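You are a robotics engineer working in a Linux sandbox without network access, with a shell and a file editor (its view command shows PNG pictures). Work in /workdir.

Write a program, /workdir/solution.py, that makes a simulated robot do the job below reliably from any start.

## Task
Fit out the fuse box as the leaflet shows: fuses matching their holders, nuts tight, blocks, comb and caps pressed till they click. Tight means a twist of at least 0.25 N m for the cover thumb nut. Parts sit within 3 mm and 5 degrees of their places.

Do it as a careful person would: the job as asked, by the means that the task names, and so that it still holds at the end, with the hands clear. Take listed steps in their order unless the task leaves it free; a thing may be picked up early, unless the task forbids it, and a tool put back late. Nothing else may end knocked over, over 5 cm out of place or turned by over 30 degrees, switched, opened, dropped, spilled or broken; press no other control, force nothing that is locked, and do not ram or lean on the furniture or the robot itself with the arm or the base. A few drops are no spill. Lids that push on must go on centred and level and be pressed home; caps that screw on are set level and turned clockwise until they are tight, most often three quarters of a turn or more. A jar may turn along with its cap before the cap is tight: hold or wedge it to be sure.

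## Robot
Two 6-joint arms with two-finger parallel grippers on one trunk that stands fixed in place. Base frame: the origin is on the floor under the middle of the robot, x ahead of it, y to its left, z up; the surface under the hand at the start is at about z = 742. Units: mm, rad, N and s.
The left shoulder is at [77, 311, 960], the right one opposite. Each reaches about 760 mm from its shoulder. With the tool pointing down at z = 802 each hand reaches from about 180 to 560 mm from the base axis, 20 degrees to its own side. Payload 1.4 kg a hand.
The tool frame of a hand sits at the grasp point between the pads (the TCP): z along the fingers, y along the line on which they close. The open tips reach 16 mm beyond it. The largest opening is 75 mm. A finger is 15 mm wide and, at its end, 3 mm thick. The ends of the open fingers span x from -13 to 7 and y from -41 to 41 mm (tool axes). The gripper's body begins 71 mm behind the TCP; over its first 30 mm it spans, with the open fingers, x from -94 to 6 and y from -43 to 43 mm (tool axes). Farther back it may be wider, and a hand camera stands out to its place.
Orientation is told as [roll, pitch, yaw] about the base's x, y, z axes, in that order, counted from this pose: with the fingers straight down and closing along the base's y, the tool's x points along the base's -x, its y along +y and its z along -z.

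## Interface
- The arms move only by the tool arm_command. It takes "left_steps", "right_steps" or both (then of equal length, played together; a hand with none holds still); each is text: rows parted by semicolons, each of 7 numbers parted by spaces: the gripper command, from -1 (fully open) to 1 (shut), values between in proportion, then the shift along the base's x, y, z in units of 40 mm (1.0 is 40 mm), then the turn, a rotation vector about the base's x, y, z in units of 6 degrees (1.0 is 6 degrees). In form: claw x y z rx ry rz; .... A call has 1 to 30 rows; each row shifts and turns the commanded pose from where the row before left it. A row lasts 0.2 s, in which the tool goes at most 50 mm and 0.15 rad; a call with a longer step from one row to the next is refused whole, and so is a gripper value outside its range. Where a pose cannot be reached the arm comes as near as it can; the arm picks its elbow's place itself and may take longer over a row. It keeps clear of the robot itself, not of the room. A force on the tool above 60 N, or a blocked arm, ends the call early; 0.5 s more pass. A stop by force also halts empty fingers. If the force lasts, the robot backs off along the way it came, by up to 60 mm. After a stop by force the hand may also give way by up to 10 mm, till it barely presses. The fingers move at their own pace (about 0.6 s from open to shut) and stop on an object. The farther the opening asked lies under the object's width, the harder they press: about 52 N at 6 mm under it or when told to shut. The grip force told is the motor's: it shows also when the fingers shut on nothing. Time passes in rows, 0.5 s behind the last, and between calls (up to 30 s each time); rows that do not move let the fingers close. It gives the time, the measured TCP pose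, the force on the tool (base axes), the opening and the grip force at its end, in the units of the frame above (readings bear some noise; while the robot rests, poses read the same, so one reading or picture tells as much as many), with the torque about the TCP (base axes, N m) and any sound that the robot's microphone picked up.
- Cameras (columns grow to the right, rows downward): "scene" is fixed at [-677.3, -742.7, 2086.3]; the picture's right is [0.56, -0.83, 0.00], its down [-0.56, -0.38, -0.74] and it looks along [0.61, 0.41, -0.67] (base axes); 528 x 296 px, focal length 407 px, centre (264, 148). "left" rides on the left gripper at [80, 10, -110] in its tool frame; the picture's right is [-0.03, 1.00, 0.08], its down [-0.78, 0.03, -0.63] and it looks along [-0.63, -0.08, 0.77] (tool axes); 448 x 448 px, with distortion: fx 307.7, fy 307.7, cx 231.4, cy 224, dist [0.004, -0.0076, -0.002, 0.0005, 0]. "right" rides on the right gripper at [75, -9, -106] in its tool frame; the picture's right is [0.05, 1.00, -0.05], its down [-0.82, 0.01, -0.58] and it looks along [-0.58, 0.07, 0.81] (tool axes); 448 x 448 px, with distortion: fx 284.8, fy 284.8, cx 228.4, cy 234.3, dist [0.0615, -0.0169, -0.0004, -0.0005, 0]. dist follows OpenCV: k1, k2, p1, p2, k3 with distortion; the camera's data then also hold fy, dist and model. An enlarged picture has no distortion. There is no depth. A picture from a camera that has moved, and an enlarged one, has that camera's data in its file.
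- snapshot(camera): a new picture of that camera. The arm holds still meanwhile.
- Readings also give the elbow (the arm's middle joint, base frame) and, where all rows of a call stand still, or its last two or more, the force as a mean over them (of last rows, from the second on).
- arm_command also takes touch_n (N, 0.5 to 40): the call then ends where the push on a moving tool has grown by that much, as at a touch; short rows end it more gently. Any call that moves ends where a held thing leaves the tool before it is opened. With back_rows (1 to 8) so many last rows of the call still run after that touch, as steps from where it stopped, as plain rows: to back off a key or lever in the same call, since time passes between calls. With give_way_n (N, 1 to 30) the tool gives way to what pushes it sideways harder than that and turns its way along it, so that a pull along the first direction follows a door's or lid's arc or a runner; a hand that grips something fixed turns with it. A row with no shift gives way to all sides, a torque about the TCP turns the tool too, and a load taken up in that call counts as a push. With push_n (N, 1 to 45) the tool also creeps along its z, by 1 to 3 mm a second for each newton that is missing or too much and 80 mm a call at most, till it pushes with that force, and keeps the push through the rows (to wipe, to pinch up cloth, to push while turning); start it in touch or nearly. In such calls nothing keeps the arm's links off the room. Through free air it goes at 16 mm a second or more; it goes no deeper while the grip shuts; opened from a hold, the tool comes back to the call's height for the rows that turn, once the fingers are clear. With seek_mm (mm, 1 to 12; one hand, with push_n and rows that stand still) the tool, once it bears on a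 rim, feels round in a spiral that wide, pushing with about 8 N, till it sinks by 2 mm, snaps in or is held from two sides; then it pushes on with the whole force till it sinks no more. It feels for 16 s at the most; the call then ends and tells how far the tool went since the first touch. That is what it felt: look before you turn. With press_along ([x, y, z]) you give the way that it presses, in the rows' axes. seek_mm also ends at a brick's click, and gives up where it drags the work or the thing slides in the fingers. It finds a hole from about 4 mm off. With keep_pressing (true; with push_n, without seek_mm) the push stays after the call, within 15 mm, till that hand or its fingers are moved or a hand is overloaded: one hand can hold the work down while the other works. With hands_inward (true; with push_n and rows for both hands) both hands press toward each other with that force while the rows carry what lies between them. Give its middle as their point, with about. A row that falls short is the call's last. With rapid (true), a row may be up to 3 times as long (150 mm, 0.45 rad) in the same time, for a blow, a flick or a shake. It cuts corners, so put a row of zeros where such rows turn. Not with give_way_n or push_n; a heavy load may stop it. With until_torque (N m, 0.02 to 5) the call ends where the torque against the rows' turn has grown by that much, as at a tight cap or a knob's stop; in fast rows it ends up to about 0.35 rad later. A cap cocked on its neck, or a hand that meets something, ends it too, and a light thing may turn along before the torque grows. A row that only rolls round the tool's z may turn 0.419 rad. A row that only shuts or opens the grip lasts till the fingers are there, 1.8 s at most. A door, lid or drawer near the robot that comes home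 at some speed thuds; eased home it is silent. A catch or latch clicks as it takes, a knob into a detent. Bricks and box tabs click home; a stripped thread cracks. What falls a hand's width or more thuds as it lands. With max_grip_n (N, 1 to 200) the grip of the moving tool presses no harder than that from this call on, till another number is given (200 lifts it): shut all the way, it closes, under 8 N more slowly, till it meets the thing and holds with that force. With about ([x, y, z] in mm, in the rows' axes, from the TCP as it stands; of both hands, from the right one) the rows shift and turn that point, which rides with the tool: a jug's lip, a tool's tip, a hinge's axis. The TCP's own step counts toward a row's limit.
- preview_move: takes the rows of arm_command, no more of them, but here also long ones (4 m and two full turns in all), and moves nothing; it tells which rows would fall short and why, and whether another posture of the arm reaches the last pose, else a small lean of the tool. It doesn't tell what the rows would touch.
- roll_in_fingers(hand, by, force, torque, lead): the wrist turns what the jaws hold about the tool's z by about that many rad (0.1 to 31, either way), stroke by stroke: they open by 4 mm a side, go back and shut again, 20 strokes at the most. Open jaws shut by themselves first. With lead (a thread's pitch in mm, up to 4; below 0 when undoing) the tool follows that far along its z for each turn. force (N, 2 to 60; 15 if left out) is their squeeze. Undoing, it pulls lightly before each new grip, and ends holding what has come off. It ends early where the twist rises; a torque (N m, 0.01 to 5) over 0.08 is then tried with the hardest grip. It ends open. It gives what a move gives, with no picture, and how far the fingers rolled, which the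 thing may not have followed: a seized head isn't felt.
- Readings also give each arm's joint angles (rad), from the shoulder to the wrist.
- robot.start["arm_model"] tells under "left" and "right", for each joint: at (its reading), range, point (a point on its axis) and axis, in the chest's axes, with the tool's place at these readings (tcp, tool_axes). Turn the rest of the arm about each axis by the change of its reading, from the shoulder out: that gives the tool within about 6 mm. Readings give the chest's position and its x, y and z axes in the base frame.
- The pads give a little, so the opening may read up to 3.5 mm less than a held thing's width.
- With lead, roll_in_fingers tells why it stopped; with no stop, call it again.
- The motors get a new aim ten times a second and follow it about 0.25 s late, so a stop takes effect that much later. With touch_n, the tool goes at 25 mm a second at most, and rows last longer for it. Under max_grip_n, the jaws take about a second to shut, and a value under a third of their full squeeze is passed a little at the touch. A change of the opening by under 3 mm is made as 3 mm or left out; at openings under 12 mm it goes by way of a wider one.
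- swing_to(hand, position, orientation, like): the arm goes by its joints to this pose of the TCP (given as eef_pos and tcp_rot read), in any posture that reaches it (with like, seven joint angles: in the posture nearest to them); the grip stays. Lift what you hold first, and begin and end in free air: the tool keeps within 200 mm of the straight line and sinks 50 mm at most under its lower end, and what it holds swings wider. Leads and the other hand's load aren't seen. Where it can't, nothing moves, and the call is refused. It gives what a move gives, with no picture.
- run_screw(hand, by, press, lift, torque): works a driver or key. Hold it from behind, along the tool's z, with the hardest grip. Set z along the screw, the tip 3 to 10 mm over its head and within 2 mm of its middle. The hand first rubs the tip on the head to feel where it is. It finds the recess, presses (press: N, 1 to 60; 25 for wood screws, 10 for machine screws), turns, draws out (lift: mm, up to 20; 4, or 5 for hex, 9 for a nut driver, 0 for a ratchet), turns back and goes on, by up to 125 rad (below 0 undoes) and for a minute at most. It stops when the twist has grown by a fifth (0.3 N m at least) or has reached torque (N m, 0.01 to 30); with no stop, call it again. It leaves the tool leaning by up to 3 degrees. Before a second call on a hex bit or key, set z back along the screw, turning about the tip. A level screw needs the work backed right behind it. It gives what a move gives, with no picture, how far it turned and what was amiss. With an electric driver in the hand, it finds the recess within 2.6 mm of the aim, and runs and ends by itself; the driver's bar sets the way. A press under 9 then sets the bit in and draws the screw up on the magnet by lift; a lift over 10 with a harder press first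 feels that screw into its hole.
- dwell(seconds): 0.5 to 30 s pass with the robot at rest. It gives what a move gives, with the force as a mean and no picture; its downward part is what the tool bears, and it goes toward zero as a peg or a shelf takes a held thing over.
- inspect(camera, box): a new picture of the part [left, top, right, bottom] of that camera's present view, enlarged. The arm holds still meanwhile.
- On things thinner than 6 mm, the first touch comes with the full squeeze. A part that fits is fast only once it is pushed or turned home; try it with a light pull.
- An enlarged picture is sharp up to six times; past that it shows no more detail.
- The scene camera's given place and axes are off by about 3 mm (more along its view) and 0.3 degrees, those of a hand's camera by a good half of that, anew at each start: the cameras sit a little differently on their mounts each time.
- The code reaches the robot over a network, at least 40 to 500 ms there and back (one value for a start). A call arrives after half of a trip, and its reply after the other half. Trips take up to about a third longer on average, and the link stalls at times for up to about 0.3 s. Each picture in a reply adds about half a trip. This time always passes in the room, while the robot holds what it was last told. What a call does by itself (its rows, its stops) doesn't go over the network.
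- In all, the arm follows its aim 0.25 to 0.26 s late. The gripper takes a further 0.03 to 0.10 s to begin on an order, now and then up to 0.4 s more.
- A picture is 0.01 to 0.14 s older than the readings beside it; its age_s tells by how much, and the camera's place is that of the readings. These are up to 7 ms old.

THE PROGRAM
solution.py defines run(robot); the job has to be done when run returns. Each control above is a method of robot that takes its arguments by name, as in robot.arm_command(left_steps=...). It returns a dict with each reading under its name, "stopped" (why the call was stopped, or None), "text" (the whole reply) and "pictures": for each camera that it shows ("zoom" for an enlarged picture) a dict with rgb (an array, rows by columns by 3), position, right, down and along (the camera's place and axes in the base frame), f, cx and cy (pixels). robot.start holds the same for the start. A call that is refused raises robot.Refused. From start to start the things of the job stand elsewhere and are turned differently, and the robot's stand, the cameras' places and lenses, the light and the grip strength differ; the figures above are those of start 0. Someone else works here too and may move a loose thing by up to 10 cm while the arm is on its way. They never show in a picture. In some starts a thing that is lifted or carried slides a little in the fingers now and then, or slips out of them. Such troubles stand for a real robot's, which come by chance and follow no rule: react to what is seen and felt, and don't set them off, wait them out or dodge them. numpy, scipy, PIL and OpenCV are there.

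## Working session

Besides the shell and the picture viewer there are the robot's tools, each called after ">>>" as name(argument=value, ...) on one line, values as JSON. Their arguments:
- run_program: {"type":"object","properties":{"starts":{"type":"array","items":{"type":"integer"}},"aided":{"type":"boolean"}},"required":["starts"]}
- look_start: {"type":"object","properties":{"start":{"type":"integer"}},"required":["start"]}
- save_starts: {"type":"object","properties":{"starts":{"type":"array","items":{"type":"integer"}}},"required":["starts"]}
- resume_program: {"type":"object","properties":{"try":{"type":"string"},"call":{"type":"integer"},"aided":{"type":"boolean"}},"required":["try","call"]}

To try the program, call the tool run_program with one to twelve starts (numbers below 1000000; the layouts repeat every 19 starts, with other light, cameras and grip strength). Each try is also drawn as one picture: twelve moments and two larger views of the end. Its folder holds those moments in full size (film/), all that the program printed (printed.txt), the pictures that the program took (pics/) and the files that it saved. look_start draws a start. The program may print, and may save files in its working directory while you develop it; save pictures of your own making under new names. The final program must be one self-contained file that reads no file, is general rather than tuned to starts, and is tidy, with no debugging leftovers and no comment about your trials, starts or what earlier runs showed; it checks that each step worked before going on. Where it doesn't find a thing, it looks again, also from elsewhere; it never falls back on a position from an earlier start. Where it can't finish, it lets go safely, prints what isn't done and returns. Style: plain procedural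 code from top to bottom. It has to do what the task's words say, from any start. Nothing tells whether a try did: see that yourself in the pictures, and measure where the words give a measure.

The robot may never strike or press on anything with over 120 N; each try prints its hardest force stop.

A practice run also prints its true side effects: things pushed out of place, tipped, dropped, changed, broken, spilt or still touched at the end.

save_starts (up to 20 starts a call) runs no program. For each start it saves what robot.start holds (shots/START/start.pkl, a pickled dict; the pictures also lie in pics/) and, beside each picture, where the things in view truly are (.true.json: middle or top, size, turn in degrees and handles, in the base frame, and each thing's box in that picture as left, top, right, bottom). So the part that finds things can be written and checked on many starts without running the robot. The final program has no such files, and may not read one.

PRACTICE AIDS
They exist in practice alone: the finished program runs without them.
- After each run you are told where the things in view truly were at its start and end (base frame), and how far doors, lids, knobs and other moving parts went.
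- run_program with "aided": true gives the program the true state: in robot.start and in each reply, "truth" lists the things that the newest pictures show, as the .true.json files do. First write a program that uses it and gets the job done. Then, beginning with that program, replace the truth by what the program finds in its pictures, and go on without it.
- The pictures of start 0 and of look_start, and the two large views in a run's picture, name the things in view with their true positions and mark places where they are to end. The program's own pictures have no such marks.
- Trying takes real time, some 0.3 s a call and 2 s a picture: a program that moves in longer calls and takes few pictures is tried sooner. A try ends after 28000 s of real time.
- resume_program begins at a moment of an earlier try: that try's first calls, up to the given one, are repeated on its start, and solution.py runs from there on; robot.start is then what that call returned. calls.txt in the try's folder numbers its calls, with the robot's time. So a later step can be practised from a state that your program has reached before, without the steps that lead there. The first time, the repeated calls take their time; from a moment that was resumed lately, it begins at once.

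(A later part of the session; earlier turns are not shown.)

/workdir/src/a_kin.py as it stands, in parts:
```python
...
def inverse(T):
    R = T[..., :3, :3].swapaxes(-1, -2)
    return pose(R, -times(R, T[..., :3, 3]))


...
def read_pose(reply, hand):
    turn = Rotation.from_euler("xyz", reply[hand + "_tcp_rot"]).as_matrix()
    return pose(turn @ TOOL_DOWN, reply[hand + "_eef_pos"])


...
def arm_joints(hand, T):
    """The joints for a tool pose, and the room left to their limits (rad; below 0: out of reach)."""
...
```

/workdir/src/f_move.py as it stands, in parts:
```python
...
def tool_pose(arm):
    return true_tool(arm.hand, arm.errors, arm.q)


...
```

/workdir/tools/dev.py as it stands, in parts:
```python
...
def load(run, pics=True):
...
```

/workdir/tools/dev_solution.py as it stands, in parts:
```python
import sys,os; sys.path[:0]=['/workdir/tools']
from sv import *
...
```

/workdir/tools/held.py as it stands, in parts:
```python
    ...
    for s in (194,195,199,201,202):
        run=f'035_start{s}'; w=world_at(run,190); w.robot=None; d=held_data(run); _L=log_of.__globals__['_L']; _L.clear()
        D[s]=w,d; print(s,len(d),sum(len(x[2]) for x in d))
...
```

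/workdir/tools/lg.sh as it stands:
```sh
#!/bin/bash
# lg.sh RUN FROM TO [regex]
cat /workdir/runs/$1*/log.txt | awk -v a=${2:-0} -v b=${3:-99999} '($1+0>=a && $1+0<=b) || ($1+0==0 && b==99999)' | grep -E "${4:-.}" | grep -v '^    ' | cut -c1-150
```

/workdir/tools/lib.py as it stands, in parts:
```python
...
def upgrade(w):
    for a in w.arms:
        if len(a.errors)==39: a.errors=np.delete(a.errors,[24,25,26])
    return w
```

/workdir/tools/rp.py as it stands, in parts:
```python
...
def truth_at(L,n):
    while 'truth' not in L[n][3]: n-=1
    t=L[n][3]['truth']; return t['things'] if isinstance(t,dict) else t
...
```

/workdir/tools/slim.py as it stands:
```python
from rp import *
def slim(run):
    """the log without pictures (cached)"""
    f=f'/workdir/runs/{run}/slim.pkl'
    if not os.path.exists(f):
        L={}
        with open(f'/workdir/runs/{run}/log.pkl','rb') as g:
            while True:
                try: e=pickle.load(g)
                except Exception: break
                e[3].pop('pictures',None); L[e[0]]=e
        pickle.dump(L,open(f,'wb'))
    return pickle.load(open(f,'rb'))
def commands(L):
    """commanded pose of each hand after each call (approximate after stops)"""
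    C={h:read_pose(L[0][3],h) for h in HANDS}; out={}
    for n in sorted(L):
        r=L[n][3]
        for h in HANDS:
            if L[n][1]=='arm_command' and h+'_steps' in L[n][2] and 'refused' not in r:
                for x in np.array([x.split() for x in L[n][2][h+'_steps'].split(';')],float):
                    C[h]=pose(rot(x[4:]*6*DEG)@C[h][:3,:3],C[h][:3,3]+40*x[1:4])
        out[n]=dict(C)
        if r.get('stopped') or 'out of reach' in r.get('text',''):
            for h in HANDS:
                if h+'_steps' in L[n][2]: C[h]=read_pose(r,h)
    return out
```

>>> resume_program(try="035_start194", call=448, aided=true)

```text
start 194: the program ran to its end; ended at 617 s after 8 calls; force stops 0; side effects: fusebox switch is still touched; fusebox holder blue is still touched; picture: runs/038_start194/film.png
truly, at the start (base frame, mm): blue cartridge fuse middle [466.0, 159.0, 754.0], turned -42.0 degrees; red cartridge fuse middle [722.0, -9.0, 754.0], turned 8.0 degrees; green cartridge fuse middle [601.0, 433.0, 754.0], turned 56.0 degrees; yellow cartridge fuse middle [556.0, 411.0, 754.0], turned -49.0 degrees; fuse box cover middle [580.0, -353.0, 758.0], turned -88.0 degrees; blue fuse holder middle [475.0, 246.0, 746.0], turned -176.0 degrees; fuse cap middle [430.0, -451.0, 746.0], turned -124.0 degrees; red fuse holder middle [446.0, 520.0, 746.0], turned 100.0 degrees; fuse cap middle [477.0, -222.0, 746.0], turned -153.0 degrees; green fuse holder middle [304.0, 306.0, 746.0], turned -128.0 degrees; fuse cap middle [325.0, -197.0, 746.0], turned -29.0 degrees; yellow fuse holder middle [767.0, 249.0, 746.0], turned 162.0 degrees; fuse cap middle [607.0, -219.0, 746.0], turned 101.0 degrees; isolator block middle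 [382.0, -51.0, 753.0], turned -7.0 degrees; busbar comb middle [328.0, 125.0, 741.0], turned 35.0 degrees; cover thumb nut middle [328.0, -255.0, 743.0], turned 123.0 degrees
truly, at the end (base frame, mm): blue cartridge fuse middle [466.0, 159.0, 754.0], turned -42.0 degrees; green cartridge fuse middle [601.0, 433.0, 754.0], turned 56.0 degrees; yellow cartridge fuse middle [556.0, 411.0, 754.0], turned -49.0 degrees; fuse box cover middle [580.0, -353.0, 758.0], turned -88.0 degrees; blue fuse holder middle [511.0, -7.0, 788.0], turned -111.0 degrees; fuse cap middle [430.0, -451.0, 746.0], turned -124.0 degrees; red fuse holder middle [446.0, 520.0, 746.0], turned 100.0 degrees; green fuse holder middle [304.0, 306.0, 746.0], turned -128.0 degrees; yellow fuse holder middle [396.0, 393.0, 762.0], turned 120.0 degrees; fuse cap middle [607.0, -219.0, 746.0], turned 101.0 degrees; isolator block middle [521.0, 20.0, 790.0], turned -112.0 degrees; busbar comb middle [328.0, 125.0, 741.0], turned 35.0 degrees; cover thumb nut middle [515.0, -520.0, 743.0], turned 50.0 degrees; fuse box base middle [506.0, -20.0, 779.0], turned -111.0 degrees; fuse rack middle [633.0, 230.0, 746.0], turned -118.0 degrees; fuse box leaflet middle [862.0, -69.0, 871.0], turned -90.0 degrees
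402 Trouble('stopped in row 4 (right hand): the arm was blocked (hand on something o
1
```

```bash
cd /workdir && tools/lg.sh 038 0 9999 | cut -c1-130
```

```text
394  resumed [655 -695 1567 -2392 -588 2463] [1778 1151 -740 -233 183 600] 
395  press 16 [-0.4 -0.6 -5.1] [-3.4 -1.6 13.8] [0.2 -0.4 -0.1] 10.0 70.8 
396  press 30 [-3.4 -2.2 -10.8] [-1.7 -1.3 25.9] [0.3 -0.2 -0.1] 18.5 128.2 
397  press 44 [-6.2 -2.8 -20.5] [-0.0 -1.3 37] [0.3 -0.1 0.0] 26.2 178.9 
398  press 51 [-4.4 -2.5 -22.8] [-7.1 -4.6 44] [0.5 -0.3 0.0] 26.2 199.3 
399  press 51 [-4.4 -2.5 -22.8] [-5.8 -4.1 43] [0.5 -0.3 0.0] 26.2 199.3 
400  press 55 [-4.9 -1.4 -23.7] [-7.2 -5.7 48] [0.5 -0.4 0.1] 26.2 211.2 
401  >> stops so far: 1 stopped in row 4 (right hand): the arm was blocked (hand on something outside); the commanded pose is now 
402  >> stops so far: 1 
Traceback (most recent call last):
  File "solution.py", line 11, in run
  File "<string>", line 7, in <module>
  File "/workdir/src/k_mount.py", line 95, in bear_down
  File "/workdir/src/f_move.py", line 79, in steer
  File "/workdir/src/f_move.py", line 60, in play
lib.Trouble: stopped in row 4 (right hand): the arm was blocked (hand on something outside); the commanded pose is now the measure
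```

```bash
cd /workdir && for s in 194 199 201 202; do grep -h -A1 -E 'snap|click' runs/035_start$s/log.txt | grep -E 'press' | cut -c1-50 | tr '\n' ';'; echo; done; tools/lg.sh 035_start194 300 1320 'SEAT' | cut -c1-70; cat > /tmp/b.py <<'E'
import sys; sys.path[:0]=['/workdir/tools']
from slim import *
L=slim('035_start194')
def rel(n,name):
    t=truth_at(L,n); b=[a for a in t if a['name']=='fuse box base']; h=[a for a in t if a['name']==name]
    if b and h: return n,np.subtract(h[0]['centre'],b[0]['centre'])@rot(EZ,b[0]['turn']*DEG) if 'turn' in b[0] else (h[0],b[0])
print(rel(448,'blue fuse holder'))
E
python3 /tmp/b.py
```

```text
359  press 16 [3.1 -1.1 -6.9] [-0.5 -0.6 9.8] 41.9;513  press 37 [5.1 -1.4 -19.0] [1.2 1.5 32] .00 ;765  press 23 [5.6 -3.0 -9.5] [0.1 -0.6 20.8] .00 ;1160  press 30 [3.9 -4.4 -11.3] [0.3 1.3 27.3] .00;
475  press 30 [-0.0 -3.1 -8.3] [-2.8 2.0 24.3] 46.;589  press 16 [0.1 -1.7 -7.8] [-1.9 1.7 12.3] 46.0;694  press 16 [1.6 -0.5 -7.6] [-3.1 -1.5 13.8] 45.;1094  press 16 [1.4 -0.6 -6.5] [-1.9 -1.1 11.9] 46;1207  press 16 [1.2 -0.6 -6.9] [-3.5 -1.7 13.1] 45;
312  press 16 [-1.1 -0.7 -4.5] [-2.1 0.2 13.8] 40.;405  press 16 [-0.2 -1.1 -6.8] [-0.9 0.7 12.3] 40.;508  press 16 [1.0 -2.2 -8.4] [-0.6 0.3 13.2] 40.9;574  press 16 [0.6 -3.0 -7.4] [3.4 1.5 15.0] 40.9 ;
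355  press 23 [-0.9 -2.2 -7.3] [2.2 -0.8 20.1] 44.;465  press 37 [-3.4 -5.9 -20.7] [-1.6 0.3 31] 45.0;536  press 44 [4.8 -9.2 -19.7] [3.0 1.6 39] 45.0 ;607  press 37 [4.2 -7.0 -17.8] [3.7 1.7 32] 44.7 ;684  press 37 [4.4 -6.3 -17.3] [1.1 0.4 31] 44.7 ;
367 isol SEATED? 1 .67 [-0.4 -0.6 -0.8 0.8 -0.5 0.5] 
464 bhold SEATED? 0 .78 [-0.7 1.4 0.1 -0.6 -0.3 2.0] 
485 bhold SEATED? 0 .79 [3.6 0.8 0.0 -0.1 -0.1 1.1] 
503 bhold SEATED? 0 .80 [3.1 1.6 0.3 -1.0 -0.2 0.3] 
522 bhold SEATED? 1 .78 [0.4 0.3 -0.4 -0.4 -0.3 -0.0] 
620 rhold SEATED? 0 .78 [-0.1 2.2 0.2 -0.5 0.0 2.7] 
641 rhold SEATED? 0 .87 [3.7 4.5 0.0 -0.1 0.0 1.8] 
659 rhold SEATED? 0 .80 [3.8 5.7 0.2 -0.8 -0.0 1.7] 
756 rhold SEATED? 0 .76 [0.8 0.7 -0.0 -0.5 -0.0 2.1] 
773 rhold SEATED? 1 .75 [-0.0 3.6 0.2 -0.0 -0.3 0.5] 
871 ghold SEATED? 0 .81 [-1.2 1.2 0.5 -1.1 -0.4 3.4] 
890 ghold SEATED? 0 .77 [-0.9 1.2 0.2 -0.9 -0.5 3.4] 
914 ghold SEATED? 0 .81 [3.5 3.8 0.0 -0.1 0.1 1.2] 
997 ghold SEATED? 0 .74 [-0.7 0.6 -0.0 -0.8 -0.0 3.1] 
1019 ghold SEATED? 0 .80 [3.5 3.3 0.0 -0.2 0.2 1.2] 
1037 ghold SEATED? 0 .77 [3.6 4.0 0.4 -0.7 -0.1 1.5] 
1107 ghold SEATED? 0 .77 [0.1 -0.1 0.2 -0.7 -0.1 2.9] 
1130 ghold SEATED? 0 .74 [-3.5 0.4 -0.3 -0.5 -0.1 0.8] 
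1148 ghold SEATED? 0 .74 [-3.5 1.0 0.3 -0.9 -0.4 0.8] 
1168 ghold SEATED? 1 .81 [0.2 0.6 0.4 -0.5 0.3 -0.4] 
None
```

```bash
cd /workdir && for s in 194 199 201 202; do grep -h -E 'hold LEG.*seat' runs/035_start$s/log.txt | cut -d' ' -f1,2,4,5,7 | tr '\n' ';'; echo; done; cat > /tmp/b.py <<'E'
import sys; sys.path[:0]=['/workdir/tools']
from slim import *
for s,ns in ((194,(357,448,605,741,856,982)),(199,(471,587,692,1092,1205)),(201,(310,403,506,572)),(202,(352,460,530,602,679))):
    L=slim(f'035_start{s}')
    for n in ns:
        c=max(k for k in (int(f.split('ck')[-1][:-4]) for f in glob.glob(f'/workdir/runs/035_start{s}/ck*.pkl')) if k<=n)
        w=upgrade(pickle.load(open(f'/workdir/runs/035_start{s}/ck{c}.pkl','rb')))
        h=[h for h in HANDS if h+'_steps' in L[n][2]][0]; a=w.arms[HANDS.index(h)]; a.q=arm_joints(h,read_pose(L[n][3],h))[0]
        T=inverse(w.box.T)@tool_pose(a); print(s,n,h[0],'x',T[:3,0],'tcp',T[:3,3].round(1),round(w.size,2))
E
python3 /tmp/b.py; grep -E '^(43[0-9]|44[0-9]) .*#' runs/035_start194/log.txt | tail -1 | grep -o '#.*'
```

```text
394 bhold right .67 15.0;554 rhold right .48 10.0;683 rhold right .45 10.0;799 ghold right .31 10.0;939 ghold right .31 10.0;1037 ghold right .92 9.7;1168 yhold left 2.4 30.0;1215 yhold left 2.2 25.0;1283 yhold left 2.3 25.0;
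548 bhold left .36 10.0;637 rhold right .67 15.0;755 ghold right .51 10.0;808 ghold right .43 10.0;875 ghold right .44 10.0;1003 ghold right .54 10.5;1051 ghold right .27 5.0;1164 yhold right .26 5.0;
342 bhold left 1.1 20.0;466 rhold right .44 5.0;536 ghold right .34 .00;641 yhold right .36 10.0;
409 bhold left .61 15.0;493 rhold right .63 5.0;565 ghold right .39 5.0;643 yhold right .31 5.0;
194 357 r x [ 0.94  0.   -0.34] tcp [-42.5   0.3  77.8] 0.96
194 448 r x [ 0.97 -0.   -0.25] tcp [-13.6   1.5  80.1] 0.96
194 605 r x [ 0.99  0.   -0.17] tcp [ 8.5  1.5 79.1] 0.96
194 741 r x [ 0.99  0.01 -0.17] tcp [ 5.6 -0.4 81.3] 0.96
194 856 r x [ 0.98  0.01 -0.17] tcp [26.8  1.  80.5] 0.96
194 982 r x [ 0.99  0.   -0.17] tcp [28.8  1.2 80.7] 0.96
199 471 l x [-1.   -0.   -0.09] tcp [-46.2   0.3  82.7] 1.05
199 587 l x [-0.99 -0.   -0.17] tcp [-18.8   0.6  86.6] 1.05
199 692 r x [-0.96 -0.    0.26] tcp [10.  -3.8 85.1] 1.05
199 1092 r x [-1.   -0.    0.09] tcp [31.1 -1.3 83.7] 1.05
199 1205 r x [-1.   -0.01  0.09] tcp [55.5 -0.6 89. ] 1.05
201 310 l x [-0.96 -0.   -0.26] tcp [-43.7  -0.6  72.5] 0.94
201 403 l x [-0.95 -0.   -0.32] tcp [-18.5   0.2  75.6] 0.94
201 506 r x [-1.   0.   0.1] tcp [ 8.9  0.1 75.1] 0.94
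201 572 r x [-1.   -0.04  0.01] tcp [28.1 -0.8 75.2] 0.94
202 352 l x [-0.99 -0.   -0.16] tcp [-45.2   3.8  81.2] 1.02
202 460 l x [-0.97 -0.01 -0.25] tcp [-16.    5.   84.6] 1.02
202 530 r x [-1.   -0.    0.08] tcp [ 7.2 -1.7 83.8] 1.02
202 602 r x [-1.    0.01  0.08] tcp [31.8 -3.3 89.4] 1.02
202 679 r x [-1.    0.    0.08] tcp [53.2 -3.7 88.3] 1.02
#49
```

```bash
cd /workdir && grep -h '>>' runs/035_start*/log.txt | grep -E 'reach|meet' | cut -c1-260 | head -5; tools/lg.sh 035_start199 765 790 'measure|off|hand|TROU' | cut -c1-140; tools/lg.sh 035_start199 1003 1026 'measure|off|hand|TROU' | cut -c1-140; cat runs/035_start*/log.txt | grep ' measure ' | python3 -c "
import sys,re,numpy as np
B=[];P={}
for l in sys.stdin:
    t=re.sub(r'\[.*?\]','',l).split(); v=[float(x) for x in t[3:-1]]; B+=v[:-1]; P.setdefault(t[1][-4:],[]).append(v[-1])
print(np.percentile(B,[2,5,10,25,50,90])); print({k:np.percentile(v,[2,10,25,50]).round(2).tolist() for k,v in P.items()})"; cat runs/035_start*/log.txt | grep 'in hand' | awk '{print substr($2,length($2)-2),$5}' | sort | awk '{a[$1]=a[$1]" "$2} END{for(k in a) print k,substr(a[k],1,100)}'
```

```text
879  >> right hand out of reach, approached as far as the arm can: row 1 (row 1: the arm would meet the other arm; short by 4.0 mm and 0.017 rad) 
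1192  >> right hand out of reach, approached as far as the arm can: row 20 (row 20: the arm would meet the other arm; short by 20.0 mm and 0.0 rad) 
299  >> left hand out of reach, approached as far as the arm can: row 2 (row 2: the arm would meet the other arm; short by 8.0 mm and 0.017 rad) 
302  >> right hand out of reach, approached as far as the arm can: row 1 (row 1: the arm would meet the other arm; short by 4.0 mm and 0.0 rad) 
421  >> right hand out of reach, approached as far as the arm can: row 4 (row 4: the arm would meet the other arm; short by 8.0 mm and 0.0 rad) 
767 ghold in hand .75 [0.2 0.6 -0.3 -0.7 -0.5 -1.3] #93
773 ghold measure .81 [-0.3 -0.8 -1.1 0.0] .74 [0.6 0.1 0.3 0.3 0.4 -0.7] #94
779 ghold measure .36 .71 [-0.4 5.1 -1.4 -7.9] [0.3 -1.1 2.8 0.0] .58 [0.2 -0.4 -0.1 0.6 0.1 -0.4] #95
779 ghold off [1.1 2.1 -0.0 0.6 4.4 34] (2, 1.6) 
786 ghold measure .33 .71 [-0.7 1.4 -2.3 2.9] [0.0 0.2 -0.1 0.1] .57 [-0.6 1.5 -0.5 -1.9 -0.5 0.8] #96
786 ghold off [1.3 -1.3 -0.5 0.9 -3.4 12.3] (3, 0.4) 
786  TROUBLE that is out of the right arm's reach @ fit_part deliver mount line_up settle steer 
1017 ghold in hand .73 [1.4 -0.0 0.3 0.8 -0.3 0.2] #119
1025 ghold measure .15 [-0.4 0.3 2.8 0.3] .75 [-0.4 -0.1 -0.1 -0.3 -0.4 0.9] #120
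1025  TROUBLE the box is not where it was @ fit_part deliver mount measure 
sol  .70 .71 .72 .72 .73 .75 .77 .78 .81 .82 .82 .84 .85 .87 .91 .93 .94 .94 .94 .96 .96
cap  .48 .67 .95 .96
nut  .84 .84 .84 .97
ove  .86 .90
use  .22 .58 .58 .59 .70 .77 .78 .97
omb  .08 .31 .34 .64 .64 .71 .72 .76 .81 .83
old  .55 .57 .59 .62 .62 .64 .64 .64 .65 .66 .66 .66 .66 .69 .69 .70 .71 .71 .71 .73 .73 .74 .75 .75 .76Traceback (most recent call last):
  File "<string>", line 5, in <module>
    t=re.sub(r'\[.*?\]','',l).split(); v=[float(x) for x in t[3:-1]]; B+=v[:-1]; P.setdefault(t[1][-4:],[]).append(v[-1])
                                          ~~~~~^^^
ValueError: could not convert string to float: 'box'
```

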